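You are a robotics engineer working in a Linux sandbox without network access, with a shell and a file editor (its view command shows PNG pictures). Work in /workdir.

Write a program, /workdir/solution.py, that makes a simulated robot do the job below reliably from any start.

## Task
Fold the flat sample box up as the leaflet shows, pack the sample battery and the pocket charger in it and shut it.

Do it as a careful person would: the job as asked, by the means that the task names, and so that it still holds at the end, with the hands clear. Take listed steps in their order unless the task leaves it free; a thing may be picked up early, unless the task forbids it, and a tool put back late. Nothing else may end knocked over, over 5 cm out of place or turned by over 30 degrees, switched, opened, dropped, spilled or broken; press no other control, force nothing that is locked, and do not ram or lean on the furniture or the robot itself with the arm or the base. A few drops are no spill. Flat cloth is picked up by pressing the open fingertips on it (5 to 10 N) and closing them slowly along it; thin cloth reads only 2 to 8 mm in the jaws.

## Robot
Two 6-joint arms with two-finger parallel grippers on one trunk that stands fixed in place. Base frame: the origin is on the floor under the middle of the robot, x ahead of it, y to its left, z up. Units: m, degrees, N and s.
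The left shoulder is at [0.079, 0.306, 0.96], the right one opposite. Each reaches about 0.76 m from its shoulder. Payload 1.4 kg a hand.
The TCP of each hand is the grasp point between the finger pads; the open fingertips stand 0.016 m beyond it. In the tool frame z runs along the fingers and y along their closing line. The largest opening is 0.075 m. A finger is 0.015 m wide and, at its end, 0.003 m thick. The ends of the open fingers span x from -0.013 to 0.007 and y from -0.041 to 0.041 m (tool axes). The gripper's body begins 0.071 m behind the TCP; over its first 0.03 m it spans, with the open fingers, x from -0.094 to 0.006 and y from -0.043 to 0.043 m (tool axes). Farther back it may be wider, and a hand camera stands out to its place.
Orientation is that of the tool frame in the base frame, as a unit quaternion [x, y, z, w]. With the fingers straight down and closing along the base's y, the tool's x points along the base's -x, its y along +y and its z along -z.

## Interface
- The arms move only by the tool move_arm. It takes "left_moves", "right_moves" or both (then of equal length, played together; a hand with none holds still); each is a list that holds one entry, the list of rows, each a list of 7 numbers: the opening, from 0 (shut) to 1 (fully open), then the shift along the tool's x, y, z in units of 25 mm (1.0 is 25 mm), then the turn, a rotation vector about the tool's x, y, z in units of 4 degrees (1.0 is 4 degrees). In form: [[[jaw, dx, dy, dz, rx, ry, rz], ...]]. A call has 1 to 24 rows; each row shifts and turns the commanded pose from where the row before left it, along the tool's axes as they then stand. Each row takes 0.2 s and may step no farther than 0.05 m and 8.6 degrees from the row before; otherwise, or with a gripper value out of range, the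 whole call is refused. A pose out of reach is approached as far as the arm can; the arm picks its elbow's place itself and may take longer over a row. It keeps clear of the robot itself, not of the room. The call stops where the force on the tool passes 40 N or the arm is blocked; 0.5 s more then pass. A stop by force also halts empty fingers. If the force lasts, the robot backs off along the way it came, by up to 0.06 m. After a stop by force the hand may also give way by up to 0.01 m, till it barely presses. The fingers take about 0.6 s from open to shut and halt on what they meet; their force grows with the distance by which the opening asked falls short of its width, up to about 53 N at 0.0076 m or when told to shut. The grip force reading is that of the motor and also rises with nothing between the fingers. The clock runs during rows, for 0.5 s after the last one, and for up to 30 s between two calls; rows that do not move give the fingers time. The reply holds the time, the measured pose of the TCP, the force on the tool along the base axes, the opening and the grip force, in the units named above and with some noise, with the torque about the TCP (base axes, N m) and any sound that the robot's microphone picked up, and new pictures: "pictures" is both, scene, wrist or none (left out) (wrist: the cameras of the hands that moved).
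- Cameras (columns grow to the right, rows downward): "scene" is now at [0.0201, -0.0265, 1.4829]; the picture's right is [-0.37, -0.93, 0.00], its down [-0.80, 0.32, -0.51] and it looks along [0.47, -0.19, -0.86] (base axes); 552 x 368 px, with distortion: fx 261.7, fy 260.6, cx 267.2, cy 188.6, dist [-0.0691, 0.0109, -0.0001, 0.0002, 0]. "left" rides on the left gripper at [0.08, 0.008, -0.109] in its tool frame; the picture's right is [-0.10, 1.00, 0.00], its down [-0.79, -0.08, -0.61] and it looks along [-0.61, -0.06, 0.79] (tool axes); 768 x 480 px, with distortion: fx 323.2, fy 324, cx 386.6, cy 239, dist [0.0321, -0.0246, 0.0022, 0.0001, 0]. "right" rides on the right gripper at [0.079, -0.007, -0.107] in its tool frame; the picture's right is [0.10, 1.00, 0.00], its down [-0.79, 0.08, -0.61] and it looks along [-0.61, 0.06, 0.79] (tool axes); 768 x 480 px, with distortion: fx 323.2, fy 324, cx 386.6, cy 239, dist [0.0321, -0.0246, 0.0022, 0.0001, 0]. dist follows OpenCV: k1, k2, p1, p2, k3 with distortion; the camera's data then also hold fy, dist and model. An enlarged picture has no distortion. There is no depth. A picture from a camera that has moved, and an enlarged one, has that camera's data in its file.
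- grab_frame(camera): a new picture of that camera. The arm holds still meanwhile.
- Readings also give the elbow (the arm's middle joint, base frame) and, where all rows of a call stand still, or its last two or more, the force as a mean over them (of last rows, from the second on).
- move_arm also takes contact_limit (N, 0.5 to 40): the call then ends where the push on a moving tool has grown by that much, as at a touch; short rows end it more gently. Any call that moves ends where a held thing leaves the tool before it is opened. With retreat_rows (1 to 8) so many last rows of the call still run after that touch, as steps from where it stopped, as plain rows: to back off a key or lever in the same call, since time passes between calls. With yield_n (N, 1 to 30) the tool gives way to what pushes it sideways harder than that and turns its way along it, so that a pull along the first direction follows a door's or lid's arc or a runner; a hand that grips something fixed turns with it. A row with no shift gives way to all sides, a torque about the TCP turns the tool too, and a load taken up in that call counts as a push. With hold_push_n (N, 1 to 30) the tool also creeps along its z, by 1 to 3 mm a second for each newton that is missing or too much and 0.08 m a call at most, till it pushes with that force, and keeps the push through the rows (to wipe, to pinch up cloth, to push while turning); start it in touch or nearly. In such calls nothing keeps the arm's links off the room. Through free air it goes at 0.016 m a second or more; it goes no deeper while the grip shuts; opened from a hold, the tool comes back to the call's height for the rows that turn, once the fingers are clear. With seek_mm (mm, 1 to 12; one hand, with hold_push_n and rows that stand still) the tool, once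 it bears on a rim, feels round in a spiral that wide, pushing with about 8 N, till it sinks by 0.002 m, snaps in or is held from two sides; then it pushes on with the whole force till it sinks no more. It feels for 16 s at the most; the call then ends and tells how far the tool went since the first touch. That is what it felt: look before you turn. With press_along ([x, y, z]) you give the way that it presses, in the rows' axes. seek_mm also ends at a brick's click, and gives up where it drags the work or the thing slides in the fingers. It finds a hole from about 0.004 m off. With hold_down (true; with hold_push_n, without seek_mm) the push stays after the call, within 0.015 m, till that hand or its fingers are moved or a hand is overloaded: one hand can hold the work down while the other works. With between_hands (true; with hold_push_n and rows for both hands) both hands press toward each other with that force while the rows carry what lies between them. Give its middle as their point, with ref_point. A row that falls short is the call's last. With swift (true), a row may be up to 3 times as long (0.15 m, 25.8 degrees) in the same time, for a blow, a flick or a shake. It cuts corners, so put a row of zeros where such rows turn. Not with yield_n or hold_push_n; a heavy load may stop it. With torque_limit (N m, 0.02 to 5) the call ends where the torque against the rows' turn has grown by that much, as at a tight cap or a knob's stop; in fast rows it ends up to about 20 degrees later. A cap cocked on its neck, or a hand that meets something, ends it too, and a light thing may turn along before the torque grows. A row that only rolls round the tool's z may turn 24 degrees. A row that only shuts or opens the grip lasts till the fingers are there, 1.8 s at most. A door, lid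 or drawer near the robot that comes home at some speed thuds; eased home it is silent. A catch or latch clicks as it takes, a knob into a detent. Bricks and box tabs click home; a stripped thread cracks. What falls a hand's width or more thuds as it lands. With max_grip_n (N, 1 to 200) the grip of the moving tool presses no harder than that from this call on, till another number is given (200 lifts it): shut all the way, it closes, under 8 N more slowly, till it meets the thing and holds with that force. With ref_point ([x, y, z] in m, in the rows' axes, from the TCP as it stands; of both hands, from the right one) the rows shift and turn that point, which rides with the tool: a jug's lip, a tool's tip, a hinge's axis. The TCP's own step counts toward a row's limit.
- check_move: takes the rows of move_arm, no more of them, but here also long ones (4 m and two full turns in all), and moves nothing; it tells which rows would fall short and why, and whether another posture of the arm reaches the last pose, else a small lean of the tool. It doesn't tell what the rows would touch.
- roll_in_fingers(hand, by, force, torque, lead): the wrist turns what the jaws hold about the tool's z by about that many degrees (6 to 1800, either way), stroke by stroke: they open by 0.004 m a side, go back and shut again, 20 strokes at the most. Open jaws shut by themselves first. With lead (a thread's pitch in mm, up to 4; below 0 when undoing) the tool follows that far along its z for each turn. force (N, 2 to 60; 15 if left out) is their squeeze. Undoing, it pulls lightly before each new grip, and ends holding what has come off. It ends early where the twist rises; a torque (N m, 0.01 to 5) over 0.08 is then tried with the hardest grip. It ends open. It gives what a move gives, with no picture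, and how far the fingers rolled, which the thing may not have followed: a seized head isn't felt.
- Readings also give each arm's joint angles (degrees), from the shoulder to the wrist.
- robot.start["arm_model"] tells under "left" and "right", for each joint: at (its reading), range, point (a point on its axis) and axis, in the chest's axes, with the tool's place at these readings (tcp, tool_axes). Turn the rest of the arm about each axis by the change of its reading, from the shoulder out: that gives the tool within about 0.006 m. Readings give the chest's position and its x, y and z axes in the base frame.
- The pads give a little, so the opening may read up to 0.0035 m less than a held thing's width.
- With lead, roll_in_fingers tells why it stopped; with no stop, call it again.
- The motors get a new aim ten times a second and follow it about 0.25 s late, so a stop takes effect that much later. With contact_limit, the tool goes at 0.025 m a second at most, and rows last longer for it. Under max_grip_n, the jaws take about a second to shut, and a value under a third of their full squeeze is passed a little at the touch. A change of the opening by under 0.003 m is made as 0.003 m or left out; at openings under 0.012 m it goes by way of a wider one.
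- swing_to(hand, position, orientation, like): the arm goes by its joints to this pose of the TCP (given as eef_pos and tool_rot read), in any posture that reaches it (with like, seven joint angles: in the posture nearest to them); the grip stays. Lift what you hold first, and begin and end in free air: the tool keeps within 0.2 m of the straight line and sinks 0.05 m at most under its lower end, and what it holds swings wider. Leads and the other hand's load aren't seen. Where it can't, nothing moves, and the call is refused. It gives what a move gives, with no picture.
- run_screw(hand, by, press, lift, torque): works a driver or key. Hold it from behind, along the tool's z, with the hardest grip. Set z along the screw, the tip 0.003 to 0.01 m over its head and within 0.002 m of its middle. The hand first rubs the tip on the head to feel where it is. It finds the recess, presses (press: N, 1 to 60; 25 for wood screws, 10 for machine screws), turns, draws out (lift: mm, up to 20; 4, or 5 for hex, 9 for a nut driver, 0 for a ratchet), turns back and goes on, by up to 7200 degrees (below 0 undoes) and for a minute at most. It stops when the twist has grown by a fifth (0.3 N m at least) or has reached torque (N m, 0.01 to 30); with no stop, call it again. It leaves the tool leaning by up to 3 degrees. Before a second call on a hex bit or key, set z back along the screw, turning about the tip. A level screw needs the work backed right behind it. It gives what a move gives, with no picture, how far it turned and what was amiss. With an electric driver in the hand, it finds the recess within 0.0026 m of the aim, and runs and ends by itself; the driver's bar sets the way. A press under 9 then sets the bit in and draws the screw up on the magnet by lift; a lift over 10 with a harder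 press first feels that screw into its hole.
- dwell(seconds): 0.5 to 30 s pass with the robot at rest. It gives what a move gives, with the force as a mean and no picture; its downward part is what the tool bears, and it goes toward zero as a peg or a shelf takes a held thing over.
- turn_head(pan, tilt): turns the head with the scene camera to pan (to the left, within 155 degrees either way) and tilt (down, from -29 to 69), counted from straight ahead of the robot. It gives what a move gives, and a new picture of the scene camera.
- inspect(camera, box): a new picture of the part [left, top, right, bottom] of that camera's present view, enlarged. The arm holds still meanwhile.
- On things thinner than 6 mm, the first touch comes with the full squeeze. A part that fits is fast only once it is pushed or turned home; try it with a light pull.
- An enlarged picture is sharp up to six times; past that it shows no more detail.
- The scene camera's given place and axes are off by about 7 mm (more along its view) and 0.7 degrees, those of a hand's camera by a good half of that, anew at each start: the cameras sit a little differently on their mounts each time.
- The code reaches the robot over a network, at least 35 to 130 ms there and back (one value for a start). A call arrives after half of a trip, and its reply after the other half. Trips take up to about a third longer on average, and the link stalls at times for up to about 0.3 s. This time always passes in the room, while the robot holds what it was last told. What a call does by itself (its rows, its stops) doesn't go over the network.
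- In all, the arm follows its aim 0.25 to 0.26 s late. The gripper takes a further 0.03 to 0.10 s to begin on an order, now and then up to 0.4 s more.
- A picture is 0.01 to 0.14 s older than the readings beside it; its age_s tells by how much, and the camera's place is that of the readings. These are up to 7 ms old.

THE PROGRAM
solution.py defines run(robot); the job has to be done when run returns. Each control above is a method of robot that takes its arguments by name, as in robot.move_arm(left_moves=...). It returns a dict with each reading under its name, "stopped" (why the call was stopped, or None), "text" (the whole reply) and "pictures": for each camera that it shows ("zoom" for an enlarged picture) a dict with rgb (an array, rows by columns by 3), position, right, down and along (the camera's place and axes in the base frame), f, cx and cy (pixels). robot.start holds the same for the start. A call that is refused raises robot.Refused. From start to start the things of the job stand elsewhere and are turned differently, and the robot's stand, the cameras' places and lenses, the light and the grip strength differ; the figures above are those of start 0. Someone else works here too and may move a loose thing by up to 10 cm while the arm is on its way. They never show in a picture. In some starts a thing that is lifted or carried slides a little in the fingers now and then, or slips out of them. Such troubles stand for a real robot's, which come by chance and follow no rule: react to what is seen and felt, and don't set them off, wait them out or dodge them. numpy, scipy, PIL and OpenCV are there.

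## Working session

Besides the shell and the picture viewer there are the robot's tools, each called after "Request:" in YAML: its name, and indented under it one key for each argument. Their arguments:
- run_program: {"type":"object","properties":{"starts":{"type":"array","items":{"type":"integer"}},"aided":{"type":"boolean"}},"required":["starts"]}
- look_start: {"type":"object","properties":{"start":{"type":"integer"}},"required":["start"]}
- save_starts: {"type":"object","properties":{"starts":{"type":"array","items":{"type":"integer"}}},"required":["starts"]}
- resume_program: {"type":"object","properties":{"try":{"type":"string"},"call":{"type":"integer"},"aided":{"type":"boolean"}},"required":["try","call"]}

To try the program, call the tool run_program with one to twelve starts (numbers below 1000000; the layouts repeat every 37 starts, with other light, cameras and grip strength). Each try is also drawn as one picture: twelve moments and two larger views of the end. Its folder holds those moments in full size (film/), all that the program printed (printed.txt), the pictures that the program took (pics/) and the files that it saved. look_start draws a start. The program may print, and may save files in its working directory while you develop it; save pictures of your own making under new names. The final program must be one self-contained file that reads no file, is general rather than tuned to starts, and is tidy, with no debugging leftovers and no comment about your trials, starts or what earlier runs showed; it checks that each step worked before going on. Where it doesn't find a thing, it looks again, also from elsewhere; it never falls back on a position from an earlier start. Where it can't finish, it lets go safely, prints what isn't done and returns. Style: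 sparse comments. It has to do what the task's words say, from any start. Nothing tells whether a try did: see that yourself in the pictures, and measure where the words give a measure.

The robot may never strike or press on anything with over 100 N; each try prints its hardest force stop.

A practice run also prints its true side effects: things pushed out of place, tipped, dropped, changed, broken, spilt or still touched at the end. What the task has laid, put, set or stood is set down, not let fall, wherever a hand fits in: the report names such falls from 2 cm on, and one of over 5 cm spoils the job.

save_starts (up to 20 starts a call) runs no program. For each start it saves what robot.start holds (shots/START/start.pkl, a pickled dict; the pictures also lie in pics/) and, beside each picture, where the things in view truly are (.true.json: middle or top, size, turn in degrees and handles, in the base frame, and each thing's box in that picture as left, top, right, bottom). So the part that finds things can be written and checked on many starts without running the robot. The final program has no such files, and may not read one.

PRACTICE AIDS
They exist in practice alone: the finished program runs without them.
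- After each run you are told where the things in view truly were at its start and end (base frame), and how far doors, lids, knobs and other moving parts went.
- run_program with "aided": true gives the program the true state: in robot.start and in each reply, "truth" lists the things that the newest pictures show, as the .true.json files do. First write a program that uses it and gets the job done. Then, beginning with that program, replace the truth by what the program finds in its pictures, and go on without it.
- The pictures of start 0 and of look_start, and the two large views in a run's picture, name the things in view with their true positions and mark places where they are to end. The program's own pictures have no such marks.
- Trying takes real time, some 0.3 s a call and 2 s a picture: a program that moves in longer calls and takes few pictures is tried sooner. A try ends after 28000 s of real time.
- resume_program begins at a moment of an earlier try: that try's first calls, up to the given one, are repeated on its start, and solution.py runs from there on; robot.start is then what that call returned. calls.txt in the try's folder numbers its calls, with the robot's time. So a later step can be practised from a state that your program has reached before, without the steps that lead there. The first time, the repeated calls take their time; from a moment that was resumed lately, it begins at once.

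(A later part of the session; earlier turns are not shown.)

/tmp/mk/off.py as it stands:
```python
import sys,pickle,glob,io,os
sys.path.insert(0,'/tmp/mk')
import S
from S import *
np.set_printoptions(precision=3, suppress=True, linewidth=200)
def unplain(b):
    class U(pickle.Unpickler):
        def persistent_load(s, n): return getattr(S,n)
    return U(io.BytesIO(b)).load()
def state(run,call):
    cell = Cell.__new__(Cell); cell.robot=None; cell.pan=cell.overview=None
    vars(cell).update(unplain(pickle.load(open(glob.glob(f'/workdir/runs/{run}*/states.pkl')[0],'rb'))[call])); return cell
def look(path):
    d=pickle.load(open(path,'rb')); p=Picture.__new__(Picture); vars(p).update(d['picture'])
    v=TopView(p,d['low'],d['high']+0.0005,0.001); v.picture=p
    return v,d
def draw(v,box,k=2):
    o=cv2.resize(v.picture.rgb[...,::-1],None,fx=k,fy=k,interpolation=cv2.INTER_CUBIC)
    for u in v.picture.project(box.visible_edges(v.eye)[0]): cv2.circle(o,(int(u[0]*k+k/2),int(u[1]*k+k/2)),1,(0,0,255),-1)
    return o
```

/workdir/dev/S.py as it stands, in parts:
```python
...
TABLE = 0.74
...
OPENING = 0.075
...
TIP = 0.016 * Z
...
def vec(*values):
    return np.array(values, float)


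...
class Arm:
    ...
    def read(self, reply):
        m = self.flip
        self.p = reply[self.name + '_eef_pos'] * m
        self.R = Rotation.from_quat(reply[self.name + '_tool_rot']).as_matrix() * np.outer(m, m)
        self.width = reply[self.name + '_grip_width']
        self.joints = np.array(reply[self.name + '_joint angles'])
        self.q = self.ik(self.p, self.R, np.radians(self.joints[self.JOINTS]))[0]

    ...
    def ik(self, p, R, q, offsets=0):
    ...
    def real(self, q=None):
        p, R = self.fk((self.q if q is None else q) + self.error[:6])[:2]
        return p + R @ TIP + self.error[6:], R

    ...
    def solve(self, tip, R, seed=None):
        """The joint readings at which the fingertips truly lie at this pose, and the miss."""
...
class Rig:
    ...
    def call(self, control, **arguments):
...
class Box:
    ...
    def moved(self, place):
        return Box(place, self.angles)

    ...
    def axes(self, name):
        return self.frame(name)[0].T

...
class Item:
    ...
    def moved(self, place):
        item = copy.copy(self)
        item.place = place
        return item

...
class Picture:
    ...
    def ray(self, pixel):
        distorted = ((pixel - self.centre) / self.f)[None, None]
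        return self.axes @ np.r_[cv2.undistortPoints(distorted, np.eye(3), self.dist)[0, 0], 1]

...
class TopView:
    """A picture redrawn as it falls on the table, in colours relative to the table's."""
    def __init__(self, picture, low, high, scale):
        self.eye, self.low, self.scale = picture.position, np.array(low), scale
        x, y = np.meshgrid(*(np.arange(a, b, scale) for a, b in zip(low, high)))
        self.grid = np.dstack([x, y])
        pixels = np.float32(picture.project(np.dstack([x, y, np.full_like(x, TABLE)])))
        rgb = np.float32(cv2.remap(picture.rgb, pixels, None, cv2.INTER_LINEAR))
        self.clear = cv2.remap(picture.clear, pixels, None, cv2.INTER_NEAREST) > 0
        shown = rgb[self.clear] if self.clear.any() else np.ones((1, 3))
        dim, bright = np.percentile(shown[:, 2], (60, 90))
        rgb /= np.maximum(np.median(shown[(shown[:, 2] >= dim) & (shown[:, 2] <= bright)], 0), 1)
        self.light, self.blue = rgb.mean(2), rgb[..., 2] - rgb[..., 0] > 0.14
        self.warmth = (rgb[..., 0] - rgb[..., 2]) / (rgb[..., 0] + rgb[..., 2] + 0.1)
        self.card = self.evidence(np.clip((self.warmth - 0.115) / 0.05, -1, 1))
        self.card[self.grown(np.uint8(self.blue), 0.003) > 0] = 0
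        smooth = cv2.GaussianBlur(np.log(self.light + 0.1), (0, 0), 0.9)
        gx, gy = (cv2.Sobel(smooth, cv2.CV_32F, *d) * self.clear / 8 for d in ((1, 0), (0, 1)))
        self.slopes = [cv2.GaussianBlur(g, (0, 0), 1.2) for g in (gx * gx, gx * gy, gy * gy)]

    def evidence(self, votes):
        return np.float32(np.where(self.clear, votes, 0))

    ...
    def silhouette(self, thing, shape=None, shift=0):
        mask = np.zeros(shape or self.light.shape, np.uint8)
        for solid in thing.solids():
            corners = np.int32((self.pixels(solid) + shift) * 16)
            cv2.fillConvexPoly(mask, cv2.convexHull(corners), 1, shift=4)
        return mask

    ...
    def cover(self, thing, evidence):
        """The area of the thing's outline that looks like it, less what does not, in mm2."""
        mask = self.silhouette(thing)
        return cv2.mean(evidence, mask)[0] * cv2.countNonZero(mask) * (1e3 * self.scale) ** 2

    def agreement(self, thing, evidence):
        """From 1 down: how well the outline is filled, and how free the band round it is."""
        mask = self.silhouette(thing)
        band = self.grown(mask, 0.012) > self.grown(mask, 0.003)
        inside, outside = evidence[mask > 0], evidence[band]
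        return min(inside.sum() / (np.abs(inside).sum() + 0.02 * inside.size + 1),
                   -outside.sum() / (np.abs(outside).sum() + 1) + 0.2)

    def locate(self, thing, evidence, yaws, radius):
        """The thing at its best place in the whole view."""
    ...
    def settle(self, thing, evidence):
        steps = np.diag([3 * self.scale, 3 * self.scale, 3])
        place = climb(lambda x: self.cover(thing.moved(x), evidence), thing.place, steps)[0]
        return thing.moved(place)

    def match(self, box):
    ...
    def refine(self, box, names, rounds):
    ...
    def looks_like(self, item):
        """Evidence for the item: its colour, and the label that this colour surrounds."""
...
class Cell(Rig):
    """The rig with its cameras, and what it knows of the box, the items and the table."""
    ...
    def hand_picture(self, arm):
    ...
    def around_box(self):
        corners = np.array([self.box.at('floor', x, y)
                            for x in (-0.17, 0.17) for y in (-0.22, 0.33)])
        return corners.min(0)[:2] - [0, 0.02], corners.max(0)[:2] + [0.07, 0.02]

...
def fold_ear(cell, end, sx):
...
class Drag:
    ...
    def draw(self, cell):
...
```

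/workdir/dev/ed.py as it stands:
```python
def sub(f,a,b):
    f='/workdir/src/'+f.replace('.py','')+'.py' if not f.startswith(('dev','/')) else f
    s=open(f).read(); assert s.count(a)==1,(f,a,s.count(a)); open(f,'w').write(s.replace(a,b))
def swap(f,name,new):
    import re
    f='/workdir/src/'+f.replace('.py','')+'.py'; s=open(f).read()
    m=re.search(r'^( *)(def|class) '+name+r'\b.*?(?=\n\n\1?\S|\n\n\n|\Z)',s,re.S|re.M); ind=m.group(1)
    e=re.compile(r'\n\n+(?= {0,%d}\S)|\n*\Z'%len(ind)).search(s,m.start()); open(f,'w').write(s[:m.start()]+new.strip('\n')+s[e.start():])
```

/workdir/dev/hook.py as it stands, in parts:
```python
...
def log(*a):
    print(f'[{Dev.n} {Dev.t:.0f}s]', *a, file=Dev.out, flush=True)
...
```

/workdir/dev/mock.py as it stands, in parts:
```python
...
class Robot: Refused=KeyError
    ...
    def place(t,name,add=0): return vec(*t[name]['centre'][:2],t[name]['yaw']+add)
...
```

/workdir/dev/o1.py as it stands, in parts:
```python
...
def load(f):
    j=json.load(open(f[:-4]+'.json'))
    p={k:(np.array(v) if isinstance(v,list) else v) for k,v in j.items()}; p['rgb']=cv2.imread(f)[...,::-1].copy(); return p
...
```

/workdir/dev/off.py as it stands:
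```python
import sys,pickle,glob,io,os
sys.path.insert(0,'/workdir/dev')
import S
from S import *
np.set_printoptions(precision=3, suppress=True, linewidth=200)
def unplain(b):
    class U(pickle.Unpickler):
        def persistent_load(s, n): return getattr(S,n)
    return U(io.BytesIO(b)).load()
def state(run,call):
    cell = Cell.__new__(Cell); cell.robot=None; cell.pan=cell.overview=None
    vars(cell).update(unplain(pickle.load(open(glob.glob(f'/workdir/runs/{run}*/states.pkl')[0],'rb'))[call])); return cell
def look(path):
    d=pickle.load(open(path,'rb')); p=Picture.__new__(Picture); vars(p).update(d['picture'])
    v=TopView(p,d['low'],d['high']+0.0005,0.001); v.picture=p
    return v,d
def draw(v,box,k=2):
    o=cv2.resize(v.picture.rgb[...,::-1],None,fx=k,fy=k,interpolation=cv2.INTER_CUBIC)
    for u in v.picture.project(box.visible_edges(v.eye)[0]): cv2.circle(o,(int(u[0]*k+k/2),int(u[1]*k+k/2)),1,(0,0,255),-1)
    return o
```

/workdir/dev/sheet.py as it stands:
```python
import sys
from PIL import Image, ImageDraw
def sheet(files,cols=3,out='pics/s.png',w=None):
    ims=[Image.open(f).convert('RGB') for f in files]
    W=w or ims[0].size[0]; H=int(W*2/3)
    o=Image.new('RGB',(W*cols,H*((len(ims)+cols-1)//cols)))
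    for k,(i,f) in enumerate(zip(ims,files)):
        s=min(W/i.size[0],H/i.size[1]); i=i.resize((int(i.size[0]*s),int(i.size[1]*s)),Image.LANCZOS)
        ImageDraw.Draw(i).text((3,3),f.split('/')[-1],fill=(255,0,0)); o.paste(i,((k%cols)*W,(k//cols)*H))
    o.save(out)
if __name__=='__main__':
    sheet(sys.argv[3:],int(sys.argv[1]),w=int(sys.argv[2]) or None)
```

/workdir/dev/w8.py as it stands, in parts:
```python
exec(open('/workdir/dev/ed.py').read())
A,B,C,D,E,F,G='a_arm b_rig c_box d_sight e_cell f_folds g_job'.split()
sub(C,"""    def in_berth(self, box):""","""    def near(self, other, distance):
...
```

```bash
cd /workdir && sed -n '/===== packing the battery/,$p' runs/067_start4/log.txt | sed -E 's/S\+~90 S-~90 FE\+[=~]90 FE-[=~]90 fr[=~]90 top[=~]8. in[=~]9.//' | cut -c1-190
```

```text
[374 941s] ===== packing the battery
[376 941s] move_box [  0.45    0.004 -10.   ]
[384 964s] see box 0.461 0.000 -9 err(-9,7,0.1)  BE+~81 BE-~84 bk~29 lid=21(est 12) flap=61 W+~88 W-=90 1s
[386 964s] move_box [  0.45    0.004 -10.   ]
[395 985s] see box 0.462 -0.001 -9 err(-8,8,0.7)  BE+~81 BE-~84 bk~29 lid=20(est 12) flap=61 W+~88 W-=90 1s
[397 985s] move_box [  0.45    0.004 -10.   ]
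[406 1007s] see box 0.460 -0.002 -9 err(-9,7,0.9)  BE+~81 BE-~84 bk~29 lid=20(est 12) flap=61 W+~88 W-=90 1s
[408 1007s] move_box [  0.45    0.004 -10.   ]
[417 1029s] see box 0.462 -0.001 -9 err(-9,10,0.5)  BE+~81 BE-~84 bk~29 lid=20(est 12) flap=61 W+~88 W-=90 1s
[419 1029s] carry_in battery
[424 1038s] HITCH ('a pose is out of reach',) travel:428 < carry_in:1837 < pack:1859 < act:1956
[440 1056s] see box 0.462 -0.001 -9 err(-9,10,0.5)  BE+~81 BE-~84 bk~29 lid=20(est 12) flap=61 W+~88 W-=90 1s
[440 1056s] ===== packing the battery
[442 1056s] find battery [ 0.509  0.369 43.75 ] err(-1,4,-1) z0.748 tilt0
[443 1056s] move_box [  0.45    0.004 -10.   ]
[452 1078s] see box 0.459 -0.006 -9 err(-9,8,1.2)  BE+~81 BE-~84 bk~29 lid=20(est 12) flap=61 W+~88 W-=90 1s
[454 1078s] move_box [  0.45    0.004 -10.   ]
[461 1097s] see box 0.461 0.000 -9 err(-8,7,1.2)  BE+~81 BE-~84 bk~29 lid=20(est 12) flap=61 W+~88 W-=90 1s
[463 1097s] move_box [  0.45    0.004 -10.   ]
[471 1117s] see box 0.463 -0.001 -9 err(-9,8,1.2)  BE+~81 BE-~84 bk~29 lid=20(est 12) flap=61 W+~88 W-=90 1s
[473 1117s] move_box [  0.45    0.004 -10.   ]
[482 1139s] see box 0.461 -0.002 -9 err(-8,7,1.6)  BE+~81 BE-~84 bk~29 lid=20(est 12) flap=61 W+~88 W-=90 1s
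[484 1139s] carry_in battery
[486 1143s] HITCH ('the battery has moved',) carry_in:1823 < pack:1859 < act:1956 < attempt:1933
[497 1156s] see box 0.461 -0.002 -9 err(-8,8,1.6)  BE+~81 BE-~84 bk~29 lid=20(est 12) flap=61 W+~88 W-=90 1s
[497 1156s] ===== packing the battery
[500 1156s] find battery [ 0.536  0.419 43.375] err(-2,1,-2) z0.748 tilt0
[501 1156s] slide_item battery [0.496 0.404]
[512 1174s] find battery [ 0.498  0.407 43.75 ] err(-2,2,-1) z0.748 tilt0
[513 1174s] see box 0.461 -0.002 -9 err(-8,8,1.8)  BE+~81 BE-~84 bk~29 lid=20(est 12) flap=61 W+~88 W-=90 0s
[513 1174s] ===== packing the battery
[515 1174s] carry_in battery
[521 1184s] STOPPED stopped in row 1 (left hand): the held thing left the tool; the commanded pose is now the measured one | t: 1184.4 left_eef_pos: [0.5034, 0.3965, 0.7904] left_tool_rot: [
[521 1184s] HITCH ('stopped in row 1 (left hand): the held thing left the tool; the commanded pose is now the measured one',) go:343 < travel:431 < carry_in:1837
[532 1198s] see box 0.461 -0.002 -9 err(-8,8,1.8)  BE+~81 BE-~84 bk~29 lid=20(est 12) flap=61 W+~88 W-=90 0s
[532 1198s] ===== packing the battery
[534 1198s] find battery [ 0.497  0.406 44.75 ] err(-2,2,-2) z0.748 tilt0
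[535 1198s] carry_in battery
[546 1225s] see box 0.461 -0.002 -9 err(-8,7,1.8)  BE+~81 BE-~84 bk~29 lid=20(est 12) flap=61 W+~88 W-=90 0s
[547 1225s] find battery [ 0.419  0.013 82.25 ] err(-7,6,-2) z0.751 tilt0
[549 1225s] see box 0.461 -0.002 -9 err(-8,7,1.8)  BE+~81 BE-~84 bk~29 lid=20(est 12) flap=61 W+~88 W-=90 0s
[549 1225s] ===== packing the charger
[550 1225s] slide_item charger [ 0.508 -0.268]
[552 1230s] HITCH ('the charger has moved',) slide_item:1671 < pack:1863 < act:1956 < attempt:1933
[554 1232s] HITCH ('a pose is out of reach',) legs:300 < rows:310 < go:329 < let_go:471 < attempt:1937
[557 1237s] STOPPED stopped in row 2 (right hand): the force on the tool passed its limit at 40 N (the readings are from after the stop); the commanded pose is now the measured one | t: 1236
[557 1237s] HITCH ('stopped in row 2 (right hand): the force on the tool passed its limit at 40 N (the readings are from after the stop); the commanded pose is now the measured one',) go:343
[561 1242s] see box 0.461 -0.002 -9 err(-8,8,1.8)  BE+~81 BE-~84 bk~29 lid=20(est 12) flap=61 W+~88 W-=90 1s
[561 1242s] ===== packing the charger
[562 1242s] slide_item charger [ 0.508 -0.268]
[573 1262s] find charger [ 0.509 -0.267 29.625] err(-15,3,-2) z0.749 tilt0
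[574 1262s] see box 0.461 -0.002 -9 err(-8,8,1.8)  BE+~81 BE-~84 bk~29 lid=20(est 12) flap=61 W+~88 W-=90 1s
[574 1262s] ===== packing the charger
[575 1262s] move_box [ 0.4   -0.048  0.   ]
[583 1283s] see box 0.411 -0.053 1 err(-10,10,1.4)  BE+~81 BE-~84 bk~29 lid=19(est 12) flap=61 W+~88 W-=90 1s
[584 1283s] carry_in charger
[595 1306s] see box 0.411 -0.053 1 err(-10,10,1.4)  BE+~81 BE-~84 bk~29 lid=19(est 12) flap=61 W+~88 W-=90 1s
[596 1306s] find battery [ 0.367 -0.044 90.   ] err(-7,6,-3) z0.751 tilt0
[601 1306s] find charger [ 0.698  0.086 60.   ] err(253,128,-33) z0.752 tilt0
[602 1306s] agreement 0.84
[602 1306s] see box 0.411 -0.053 1 err(-10,10,1.4)  BE+~81 BE-~84 bk~29 lid=19(est 12) flap=61 W+~88 W-=90 0s
[602 1306s] ===== packing the charger
[603 1306s] find charger [ 0.699  0.09  59.25 ] err(254,132,-34) z0.752 tilt0
[603 1306s] slide_item charger [0.508 0.272]
[605 1318s] STOPPED stopped in row 2 (left hand): the arm was blocked; the commanded pose is now the measured one | t: 1318.3 left_eef_pos: [0.6976, 0.1012, 0.8678] left_tool_rot: [0.758, 0.
[605 1318s] HITCH ('stopped in row 2 (left hand): the arm was blocked; the commanded pose is now the measured one',) go:343 < travel:431 < slide_item:1669
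[616 1333s] agreement 0.84
[616 1333s] see box 0.411 -0.053 1 err(-10,10,1.6)  BE+~81 BE-~84 bk~29 lid=19(est 12) flap=61 W+~88 W-=90 1s
[616 1333s] ===== packing the charger
[617 1333s] find charger [ 0.7    0.092 55.5  ] err(255,134,-38) z0.752 tilt0
[617 1333s] slide_item charger [0.508 0.272]
[620 1342s] HITCH ('the charger has moved',) slide_item:1671 < pack:1863 < act:1956 < attempt:1933
[625 1349s] STOPPED stopped in row 3 (left hand): the arm was blocked; the commanded pose is now the measured one | t: 1348.8 left_eef_pos: [0.6726, 0.1153, 0.88] left_tool_rot: [0.758, 0.57
[625 1349s] HITCH ('stopped in row 3 (left hand): the arm was blocked; the commanded pose is now the measured one',) go:343 < let_go:471 < attempt:1937
[631 1358s] agreement 0.84
[631 1358s] see box 0.411 -0.053 1 err(-10,10,1.6)  BE+~81 BE-~84 bk~29 lid=19(est 12) flap=61 W+~88 W-=90 1s
[631 1358s] ===== packing the charger
[632 1358s] find charger [ 0.702  0.091 57.   ] err(257,133,-36) z0.752 tilt0
[632 1358s] slide_item charger [0.508 0.272]
[635 1368s] HITCH ('the charger has moved',) slide_item:1671 < pack:1863 < act:1956 < attempt:1933
[646 1382s] agreement 0.84
[646 1382s] see box 0.411 -0.053 1 err(-10,10,1.6)  BE+~81 BE-~84 bk~29 lid=19(est 12) flap=61 W+~88 W-=90 1s
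[646 1382s] END 1334s real {'swing_to': 6, 'turn_head': 1, 'inspect': 93, 'move_arm': 864, 'grab_frame': 17, 'dwell': 182}
```

```bash
cd /workdir && cat > dev/pc <<'P'
#!/usr/bin/env python3
"""dev/pc RUN call...: sheet of the pictures taken at these calls"""
import sys,glob,os,re
sys.path.insert(0,'/workdir/dev')
from sheet import sheet
d=glob.glob(f'/workdir/runs/{sys.argv[1]}')[0]
calls=[int(l.split()[0]) for l in open(d+'/calls.txt') if re.search('inspect|grab_frame|turn_head',l)]
pics=sorted((f for f in glob.glob(d+'/pics/*.png') if not os.path.basename(f).startswith('000')),key=lambda f:int(os.path.basename(f).split('_')[0]))
assert len(calls)==len(pics),(len(calls),len(pics))
m=dict(zip(calls,pics)); fs=[m[int(c)] for c in sys.argv[2:] if int(c) in m]; print([os.path.basename(f) for f in fs])
if not os.environ.get('N'): sheet(fs,min(3,len(fs)),w=int(os.environ.get('W',420)))
P
chmod +x dev/pc; sed -n '550,560p;594,602p' runs/067_start4/calls.txt | tr '\n' ';'; dev/pc 067_start4 550 552 597 598 599 600 601
```

```text
550 1225.4 s inspect;551 1229.8 s move_arm;552 1229.8 s grab_frame;553 1231.5 s move_arm;554 1232.4 s move_arm;555 1233.8 s move_arm;556 1235.1 s move_arm;557 1236.6 s move_arm;558 1237.4 s swing_to;559 1238.2 s swing_to;560 1242.2 s move_arm;594 1306.2 s move_arm;595 1306.3 s inspect;596 1306.5 s inspect;597 1306.6 s inspect;598 1306.7 s inspect;599 1306.8 s inspect;600 1306.9 s inspect;601 1307.0 s inspect;602 1307.1 s inspect;['605_zoom.png', '607_right.png', '653_zoom.png', '654_zoom.png', '655_zoom.png', '656_zoom.png', '657_zoom.png']
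```

View /workdir/pics/s.png

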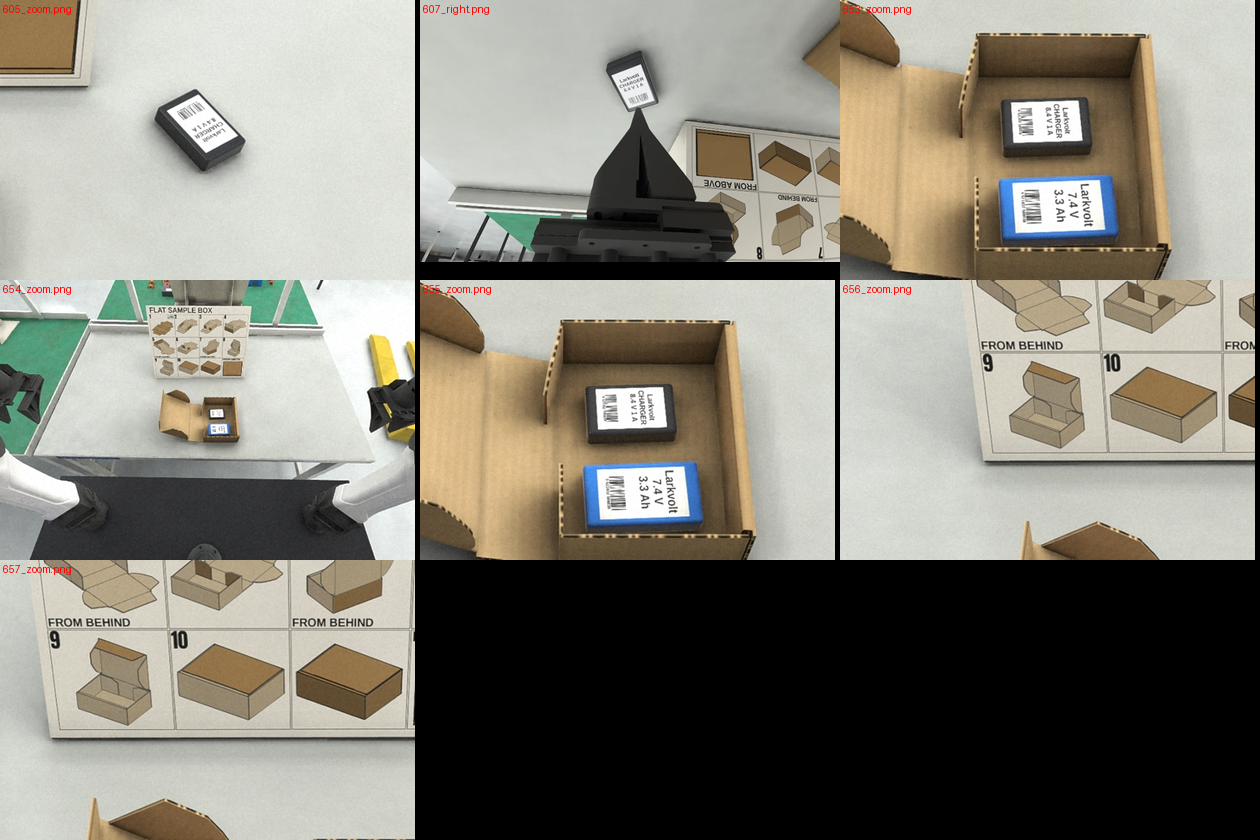

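```bash
cd /workdir/dev && cat ../runs/067_start4/pics/607_right.json; echo; cat ../runs/067_start4/pics/653_zoom.json; echo; grep -E "^(551|552|553) " ../runs/067_start4/calls.txt; python3 - <<'P'
import pickle
s=pickle.load(open('/workdir/shots/4/start.pkl','rb')); print({k:v for k,v in s['pictures']['right'].items() if k!='rgb'}, s['right_eef_pos'], s['right_tool_rot'])
P
```

```text
{"position": [0.4834, -0.2892, 0.9469], "right": [-0.1823, 0.9832, -0.006], "down": [0.5613, 0.1091, 0.8204], "along": [0.8073, 0.1461, -0.5718], "f": 323.2, "cx": 386.6, "cy": 239.0, "fy": 324.0, "dist": [0.0321, -0.0246, 0.0022, 0.0001, 0], "model": "radial", "age_s": 0.04}
{"position": [0.0247, -0.0, 1.4825], "right": [-0.0004, -1.0, 0.0], "down": [-0.8664, 0.0004, -0.4993], "along": [0.4993, -0.0002, -0.8664], "f": 1438.5, "cx": 206.1, "cy": 154.1, "age_s": 0.025}
551 1229.8 s move_arm
552 1229.8 s grab_frame
553 1231.5 s move_arm
{'position': array([ 0.1852, -0.4672,  1.1164]), 'right': array([-0.0988,  0.9951, -0.01  ]), 'down': array([0.7909, 0.0846, 0.606 ]), 'along': array([ 0.6038,  0.0519, -0.7954]), 'f': 323.2, 'cx': 386.6, 'cy': 239.0, 'fy': 324.0, 'dist': array([ 0.0321, -0.0246,  0.0022,  0.0001,  0.    ]), 'model': 'radial', 'age_s': 0.028} [0.2648, -0.4605, 1.0064] [-0.001, 1.0, -0.006, -0.003]
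```

```bash
cd /workdir/dev && cat > sp.py <<'P'
from off import *
import json,re
from PIL import Image
def picmap(run):
    d=f'/workdir/runs/{run}'
    calls=[int(l.split()[0]) for l in open(d+'/calls.txt') if re.search('inspect|grab_frame|turn_head',l)]
    pics=sorted((f for f in glob.glob(d+'/pics/*.png') if not os.path.basename(f).startswith('000')),key=lambda f:int(os.path.basename(f).split('_')[0]))
    assert len(calls)==len(pics); return dict(zip(calls,pics))
def data(f):
    d={k:np.array(v) if isinstance(v,list) else v for k,v in json.load(open(f[:-3]+'json')).items()}; d['rgb']=np.array(Image.open(f).convert('RGB')); return d
START=pickle.load(open('/workdir/shots/4/start.pkl','rb'))
def mount(name):
    c=START['pictures'][name]; R=Rotation.from_quat(START[name+'_tool_rot']).as_matrix()
    return R.T@(c['position']-START[name+'_eef_pos']), R.T@np.array([c[k] for k in('right','down','along')]).T
_S={}
def picture(run,call,f,jaw=0):
    if run not in _S: _S[run]=pickle.load(open(f'/workdir/runs/{run}/states.pkl','rb'))
    ks=[k for k in _S[run] if k<=call] or [min(_S[run])]
    cell=Cell.__new__(Cell); vars(cell).update(unplain(_S[run][max(ks)])); d=data(f)
    if 'zoom' in f:
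        p=Picture(d,cell.arms); (shift,turn),axes=cell.head_error,p.axes
        return cell,p.moved(axes@shift,axes@turn@axes.T),None
    name=f.split('_')[-1][:-4]; arm=next(a for a in cell.arms if a.name==name); t,M=mount(name); m=arm.flip
    R=Rotation.from_matrix(np.array([d[k] for k in('right','down','along')]).T@M.T).as_matrix(); arm.p=(d['position']-R@t)*m; arm.R=R*np.outer(m,m)
    arm.q=arm.ik(arm.p,arm.R,arm.solve(arm.p+arm.R@TIP,arm.R)[0])[0]; arm.jaw=jaw*.999; arm.width=jaw*OPENING
    cell.call=lambda *a,**k:{'pictures':{name:d}}
    return cell,cell.hand_picture(arm),arm
def show(v,item,found=None):
    e=v.looks_like(item); o=np.dstack([np.clip(v.light*200,0,255)]*3).astype(np.uint8); p=o.copy(); p[e>0]=(0,255,0); p[e==0]=(0,0,255)
    if found is not None:
        for q in (o,p): cv2.drawContours(q,cv2.findContours(v.silhouette(found),0,1)[0],-1,(255,0,255),1)
    return cv2.resize(np.r_['1',o,p],(600,300),interpolation=cv2.INTER_NEAREST)
def attempt_spot(p,item,centre,radius):
    v=TopView(p,centre-radius,centre+radius,0.0015); e=v.looks_like(item)
    f=v.settle(v.locate(item.moved(vec(*centre,0)),e,range(0,180,10),0.08),e); return v,f,v.agreement(f,e)
if __name__=='__main__':
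    run='067_start4'; m=picmap(run); out=[]
    for call,c,r in((552,None,.16),(597,(.44,-.04),.1),(601,(.698,.086),.1)):
        cell,p,arm=picture(run,call,m[call]); item=cell.items[1]; c=item.place[:2] if c is None else vec(*c)
        v,f,a=attempt_spot(p,item,c,r); print(call,item.place,f.place,a,arm and np.degrees(arm.q)); out.append(show(v,item,f))
    cv2.imwrite('/workdir/pics/s.png',np.concatenate(out))
P
python3 sp.py
```

```text
552 [ 0.585 -0.265 29.625] [ 0.617 -0.261 38.125] 0.95210403 [ 2.821 61.258 37.478 63.941 88.111 -1.88 ]
597 [ 0.509 -0.267 29.625] [ 0.44  -0.039 96.   ] 0.5823774 None
601 [ 0.509 -0.267 29.625] [ 0.698  0.088 60.375] 0.90611917 None
```

View /workdir/pics/s.png

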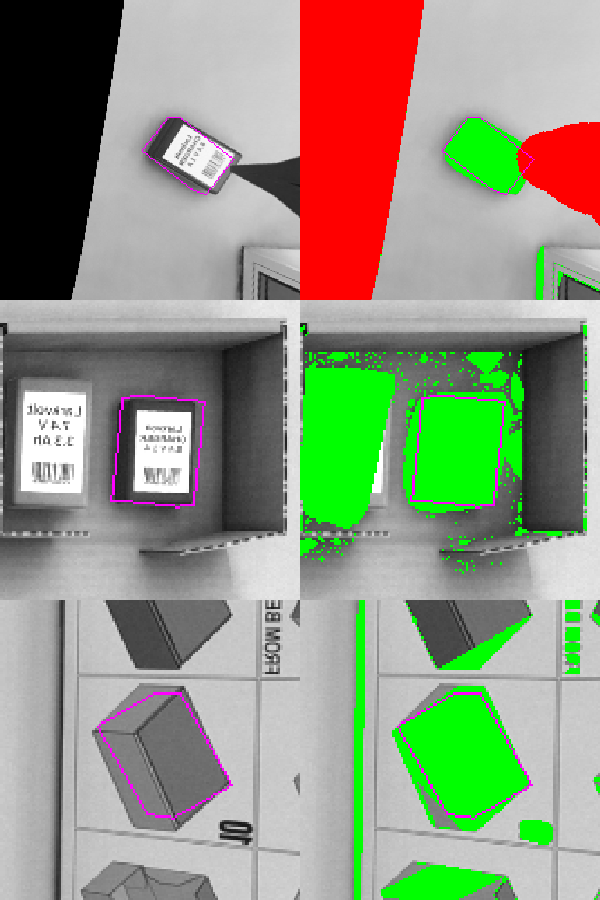

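```bash
cd /workdir && cat > dev/w9.py <<'P'
exec(open('/workdir/dev/ed.py').read())
A,B,C,D,E,F,G='a_arm b_rig c_box d_sight e_cell f_folds g_job'.split()
sub(D,"""        dim, bright = np.percentile(shown[:, 2], (60, 90))
        rgb /= np.maximum(np.median(shown[(shown[:, 2] >= dim) & (shown[:, 2] <= bright)], 0), 1)
""","""        pallor = shown.min(1)
        middling, white = np.percentile(pallor, (50, 98))
        rgb /= np.maximum(np.median(shown[pallor >= max(middling, 0.6 * white)], 0), 1)
""")
swap(D,'looks_like','''
    def casing(self, item):
        dark = (self.light < 0.5) & (self.warmth < 0.15) & ~self.blue
        return (self.blue if item.blue else dark) & self.clear

    def looks_like(self, item):
        """Evidence for the item: its casing's colour, and the label that this colour surrounds."""
        mask = np.uint8(self.casing(item))
        for contour in cv2.findContours(mask, cv2.RETR_LIST, cv2.CHAIN_APPROX_SIMPLE)[0]:
            hull = cv2.convexHull(contour)
            if cv2.contourArea(hull) * self.scale ** 2 < 2 * item.size[0] * item.size[1]:
                cv2.fillConvexPoly(mask, hull, 1)
        return self.evidence(2.0 * (mask & (self.warmth < 0.15)) - 1)
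''')
P
cp dev/S.py dev/S_old.py; python3 dev/w9.py && ./build && cd dev && cat > sp2.py <<'P'
from sp import *
import random
runs=[os.path.basename(d) for d in sorted(glob.glob('/workdir/runs/06[67]_*'))+sorted(glob.glob('/workdir/runs/058_*'))]
out=[]
for run in runs[int(sys.argv[1])::2]:
    m=picmap(run); log=open(f'/workdir/runs/{run}/log.txt').read(); first=int(re.search(r'\[(\d+) \d+s\] ===== the far side',log)[1]); pack=int(re.search(r'\[(\d+) \d+s\] ===== packing',log)[1])
    jobs=[]
    for call,f in m.items():
        d=json.load(open(f[:-3]+'json'))
        if 'zoom' in f and d['f']>1000 and (call>pack or call<40): jobs.append((call,f,'head'))
        elif 'zoom' not in f and 'scene' not in f and call>first: jobs.append((call,f,'hand'))
        elif 'zoom' in f and d['f']<1000 and random.random()<.06: jobs.append((call,f,'wide'))
    for call,f,kind in jobs:
        cell,p,arm=picture(run,call,f,0 if kind!='hand' else float('carry_in' in [l for l in re.findall(r'\[(\d+) \d+s\] (carry_in|slide_item)',log) if int(l[0])<=call][-1][1]) if re.search(r'carry_in|slide_item',log) else 0)
        if kind=='hand': centres=[(arm.real()[0][:2],.16)]
        else:
            r=p.ray(p.size/2); c=(p.position+r*(TABLE-p.position[2])/r[2])[:2]; centres=[(c,.1)]
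            if kind=='wide':
                w=cell.table.wall; w=w[(w[:,2]<TABLE+.01)&(w[:,0]<.9)]; centres=[(w[np.random.randint(len(w)),:2]+(np.random.uniform(0,.12),0),.1) for _ in range(2) if len(w)]
        for c,rad in centres:
            for item in cell.items:
                v,fd,a=attempt_spot(p,item,c,rad); s=(v.silhouette(fd)>0)&v.clear
                share=v.casing(item)[s].mean() if s.any() else 0
                out.append(dict(run=run,call=call,kind=kind,name=item.name,a=a,share=share,vis=s.sum()/max(1,v.silhouette(fd).sum()),off=np.linalg.norm(fd.place[:2]-c),place=fd.place,img=cv2.resize(show(v,item,fd),(240,120),interpolation=cv2.INTER_AREA)))
pickle.dump(out,open(f'/tmp/sp{sys.argv[1]}.pkl','wb'))
P
(OMP_NUM_THREADS=1 python3 sp2.py 0 & OMP_NUM_THREADS=1 python3 sp2.py 1; wait) 2>&1 | tail; cat > sp3.py <<'P'
import pickle,numpy as np,cv2,sys
o=sum((pickle.load(open(f'/tmp/sp{k}.pkl','rb')) for k in(0,1)),[])
for kind in('head','hand','wide'):
    for n in('battery','charger'):
        r=[x for x in o if x['kind']==kind and x['name']==n and (x['off']<.035 or kind=='wide')]
        print(kind,n,len(r),np.histogram([x['a'] for x in r],[-2,0,.3,.5,.6,.7,.8,.9,2])[0],'share of a>.6',np.percentile([x['share'] for x in r if x['a']>.6] or [0],(0,5,50,100)).round(2))
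sel=[x for x in o if (x['off']<.035 or x['kind']=='wide') and (.25<x['a']<.8 or x['a']>.6 and (x['share']<.25 or x['kind']=='wide'))]
sel=sorted(sel,key=lambda x:-x['a'])[:30]; ims=[]
for x in sel:
    i=x['img'].copy(); cv2.putText(i,f"{x['run'][2:].replace('start','')} {x['call']} {x['name'][:3]} {x['a']:.2f} {x['share']:.2f}",(2,12),0,.42,(0,255,255),1); ims.append(i)
while len(ims)%5: ims.append(0*ims[0])
if ims: cv2.imwrite('/workdir/pics/s.png',np.concatenate([np.concatenate(ims[k:k+5],1) for k in range(0,len(ims),5)]))
P
python3 sp3.py
```

```text
head battery 132 [ 0  0  0  1 26 15 76 14] share of a>.6 [0.26 0.33 0.45 0.5 ]
head charger 261 [ 87   9   4   9  15   1   6 130] share of a>.6 [0.3  0.34 0.5  0.55]
hand battery 29 [ 0  0  0  0  0  0 15 14] share of a>.6 [0.37 0.38 0.4  0.76]
hand charger 23 [ 0  0  0  0  0  0 12 11] share of a>.6 [0.32 0.34 0.38 0.43]
wide battery 194 [  0 194   0   0   0   0   0   0] share of a>.6 [0. 0. 0. 0.]
wide charger 194 [ 26 129  14   7   2   3   4   9] share of a>.6 [0.33 0.56 0.93 0.98]
```

View /workdir/pics/s.png

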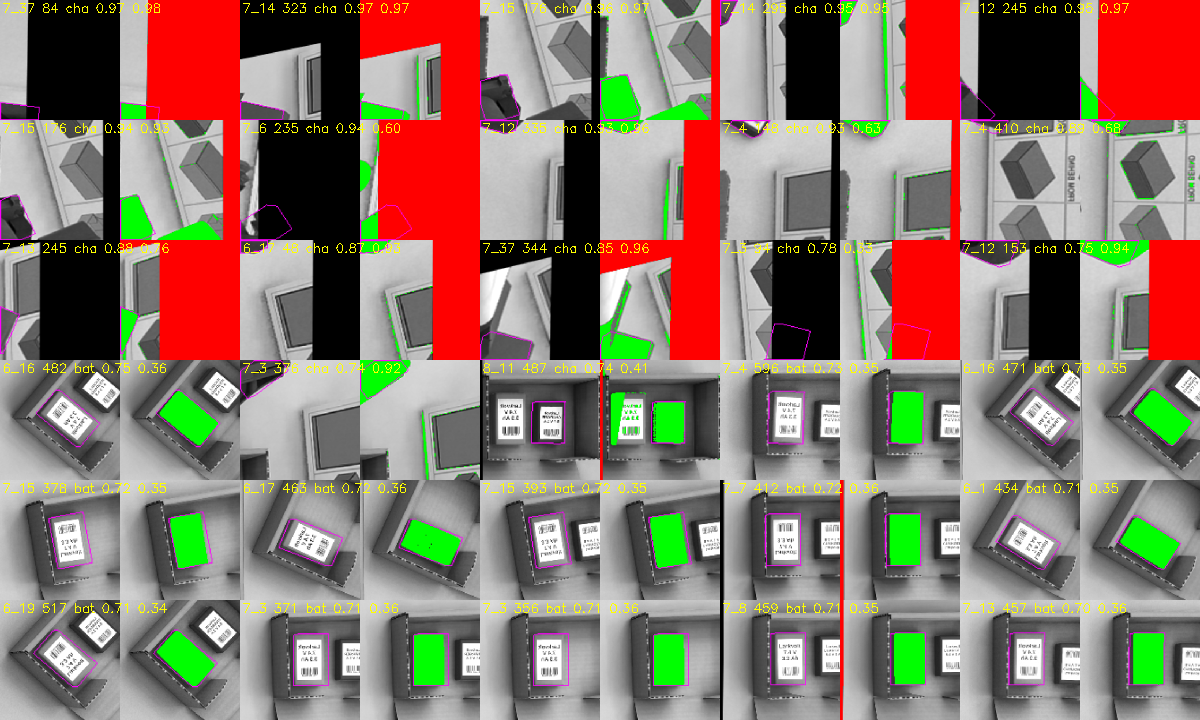

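```bash
cd /workdir && N=1 dev/pc 067_start4 442 486 516 517; python3 - <<'P'
from PIL import Image
import sys
sys.path.insert(0,'dev'); from sp import *
m=picmap('067_start4'); a=Image.open(m[442]).convert('RGB'); b=Image.open(m[486]).convert('RGB'); c=Image.open(m[550]).convert('RGB')
o=Image.new('RGB',(1200,400)); w,h=a.size
o.paste(a.crop((w//2-110,h//2-110,w//2+110,h//2+110)).resize((400,400),Image.LANCZOS),(0,0)); o.paste(b.resize((400,250)),(400,0)); o.paste(c.crop((w//2-110,h//2-110,w//2+110,h//2+110)).resize((400,400),Image.LANCZOS),(800,0)); o.save('pics/s.png')
P
```

```text
['494_zoom.png', '540_left.png', '571_left.png']
```

View /workdir/pics/s.png

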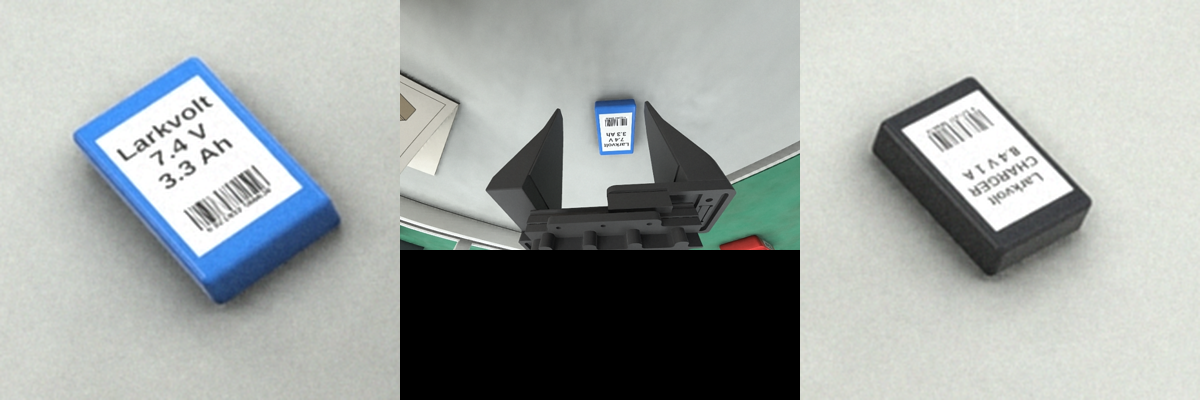

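```bash
cd /workdir && cat > dev/w10.py <<'P'
exec(open('/workdir/dev/ed.py').read())
A,B,C,D,E,F,G='a_arm b_rig c_box d_sight e_cell f_folds g_job'.split()
sub(D,"""        self.light, self.blue = rgb.mean(2), rgb[..., 2] - rgb[..., 0] > 0.14
        self.warmth = (rgb[..., 0] - rgb[..., 2]) / (rgb[..., 0] + rgb[..., 2] + 0.1)
""","""        self.warmth = (rgb[..., 0] - rgb[..., 2]) / (rgb[..., 0] + rgb[..., 2] + 0.1)
        self.light, self.blue = rgb.mean(2), self.warmth < -0.13
""")
P
python3 dev/w10.py && ./build && cd dev && sed -i "s/ (.25<x\['a'\]<.8 or x\['a'\]>.6 and (x\['share'\]<.25 or x\['kind'\]=='wide'))\]/ x['kind']!='wide' and .25<x['a']<.75]/" sp3.py && sed -i "s/random.random()<.06/random.random()<.02/" sp2.py && (OMP_NUM_THREADS=1 python3 sp2.py 0 & OMP_NUM_THREADS=1 python3 sp2.py 1; wait) 2>&1 | tail; python3 sp3.py
```

```text
head battery 132 [ 0  0  0  0 21 21 82  8] share of a>.6 [0.26 0.32 0.43 0.47]
head charger 257 [ 87   5   4   9  15   1   6 130] share of a>.6 [0.3  0.34 0.5  0.55]
hand battery 29 [ 0  0  0  0  0  0 25  4] share of a>.6 [0.35 0.36 0.37 0.4 ]
hand charger 23 [ 0  0  0  0  0  0 12 11] share of a>.6 [0.32 0.34 0.38 0.43]
wide battery 60 [ 0 59  0  0  1  0  0  0] share of a>.6 [0.78 0.78 0.78 0.78]
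wide charger 60 [14 36  3  1  3  1  1  1] share of a>.6 [0.57 0.58 0.74 0.98]
```

View /workdir/pics/s.png

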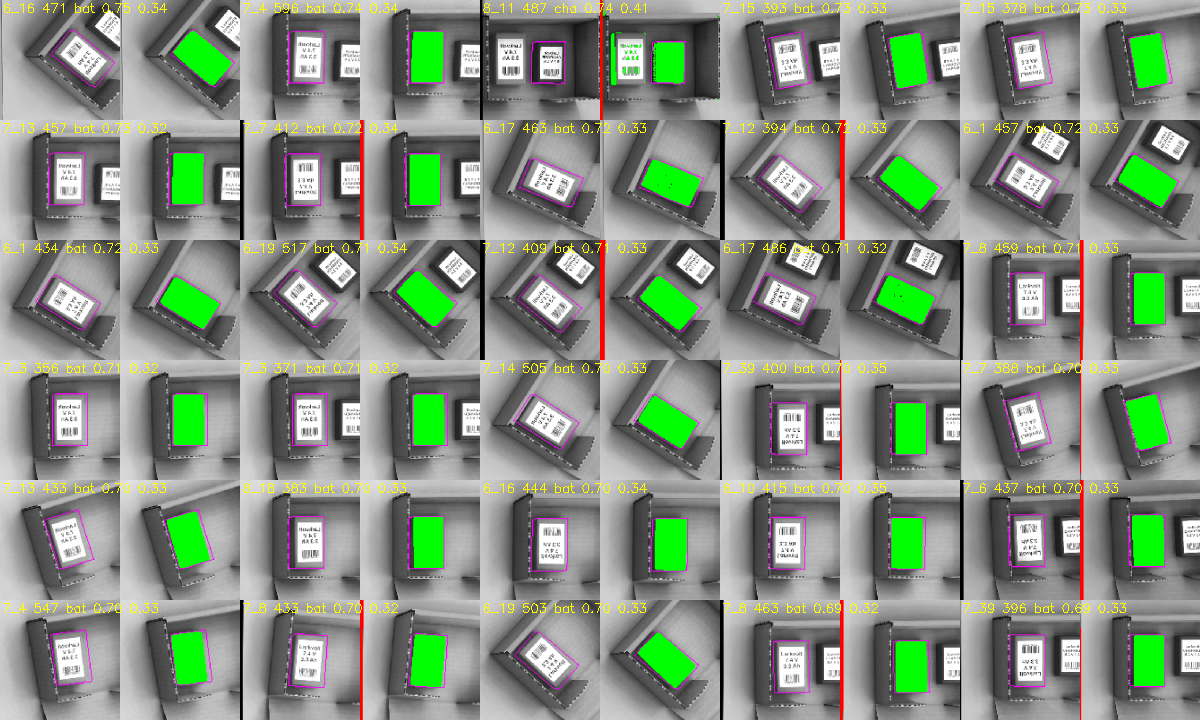

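```bash
cd /workdir && sed -n '/\[185 /,/\[300 /p' runs/067_start14/log.txt | cut -c1-150 | head -14; cd dev; cat > y2.py <<'P'
from sp import *
run='067_start14'; m=picmap(run); out=[]
for call,st in((201,212),(217,212),(281,276)):
    cell,p,_=picture(run,st,m[call]); v=TopView(p,*cell.around_box(),0.001); v.picture=p
    out.append(draw(v,cell.box,1))
cv2.imwrite('/workdir/pics/s.png',np.concatenate(out[1:],1))
P
python3 y2.py
```

```text
[185 390s] see box 0.415 -0.038 15 err(-8,-16,-0.3) S+~82 S-~80 1s
[185 390s] ===== the far front ear
[187 390s] move_box [ 0.405 -0.048  0.   ]
[196 415s] see box 0.419 -0.032 0 err(-8,-17,0.8) S+~82 S-~80 1s
[201 425s] HITCH ('the box has moved',) approach:1080 < crease:1346 < fold_ear:1379 < act:1956 < attempt:1933
[212 442s] see box 0.419 -0.032 0 err(-9,-16,0.6) S+~74 S-~80 1s
[212 442s] ===== the far front ear
[217 452s] HITCH ('the box has moved',) approach:1080 < crease:1346 < fold_ear:1379 < act:1956 < attempt:1933
[228 470s] see box 0.419 -0.032 0 err(-9,-17,0.6) S+~74 S-~80 1s
[228 470s] ===== the far front ear
[233 480s] HITCH ('the box has moved',) approach:1080 < crease:1346 < fold_ear:1379 < act:1956 < attempt:1933
[244 497s] see box 0.419 -0.032 0 err(-9,-17,0.6) S+~74 S-~80 1s
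[244 497s] ===== the far front ear
[249 507s] HITCH ('the box has moved',) approach:1080 < crease:1346 < fold_ear:1379 < act:1956 < attempt:1933
```

View /workdir/pics/s.png

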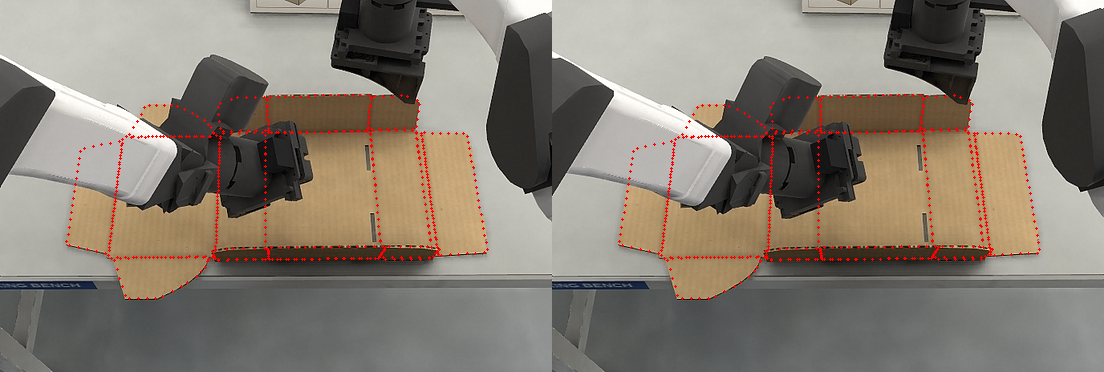

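```bash
cd /workdir/dev; cat > y3.py <<'P'
import sys,os
if os.environ.get('OLD'):
    import S_old; sys.modules['S']=S_old
from sp import *
run='067_start14'; m=picmap(run); out=[]
class Stop(Exception): pass
for call,st in((217,212),(281,276)):
    cell=state(run,st)
    def approach(goals):
        for arm,pose in goals.items():
            arm.q=arm.aim=arm.solve(pose.tip,pose.R)[0]; arm.jaw=pose.jaw; arm.width=pose.jaw*OPENING
        raise Stop
    cell.approach=approach
    try: fold_ear(cell,-1,1)
    except Stop: pass
    p=Picture(data(m[call]),cell.arms); (shift,turn),axes=cell.head_error,p.axes; p=p.moved(axes@shift,axes@turn@axes.T)
    v=TopView(p,*cell.around_box(),0.001); b=v.refine(cell.box,[],2); print(b.place-cell.box.place,v.match(b),v.match(cell.box),v.cover(b,v.card),v.cover(cell.box,v.card),v.agreement(cell.box,v.card),v.agreement(b,v.card))
    o=np.dstack([np.uint8(v.card*100+128)]*3); cv2.drawContours(o,cv2.findContours(v.silhouette(cell.box),0,1)[0],-1,(255,0,255),1); out.append(o)
cv2.imwrite('/workdir/pics/s.png',np.concatenate(out,1))
P
python3 y3.py; OLD=1 python3 y3.py
```

```text
[0.    0.002 0.   ] 45385.415150406865 45227.82723870616 43029.384967684746 43054.98162871599 0.9434664 0.9439461
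[0.    0.003 0.   ] 45564.82635905816 45268.44605766647 43071.24425086379 43107.4577807188 0.94196653 0.9436328
[ 0.209  0.008 36.   ] -1315.3947568974345 -30294.239590621164 -184.68975681066513 -32538.22204425931 -0.8949832 -0.10861402
[ 0.231 -0.002 -1.5  ] -1742.668884900847 -30221.468122921877 -4.92581832408905 -32458.920952945948 -0.8941213 -0.0047894376
```

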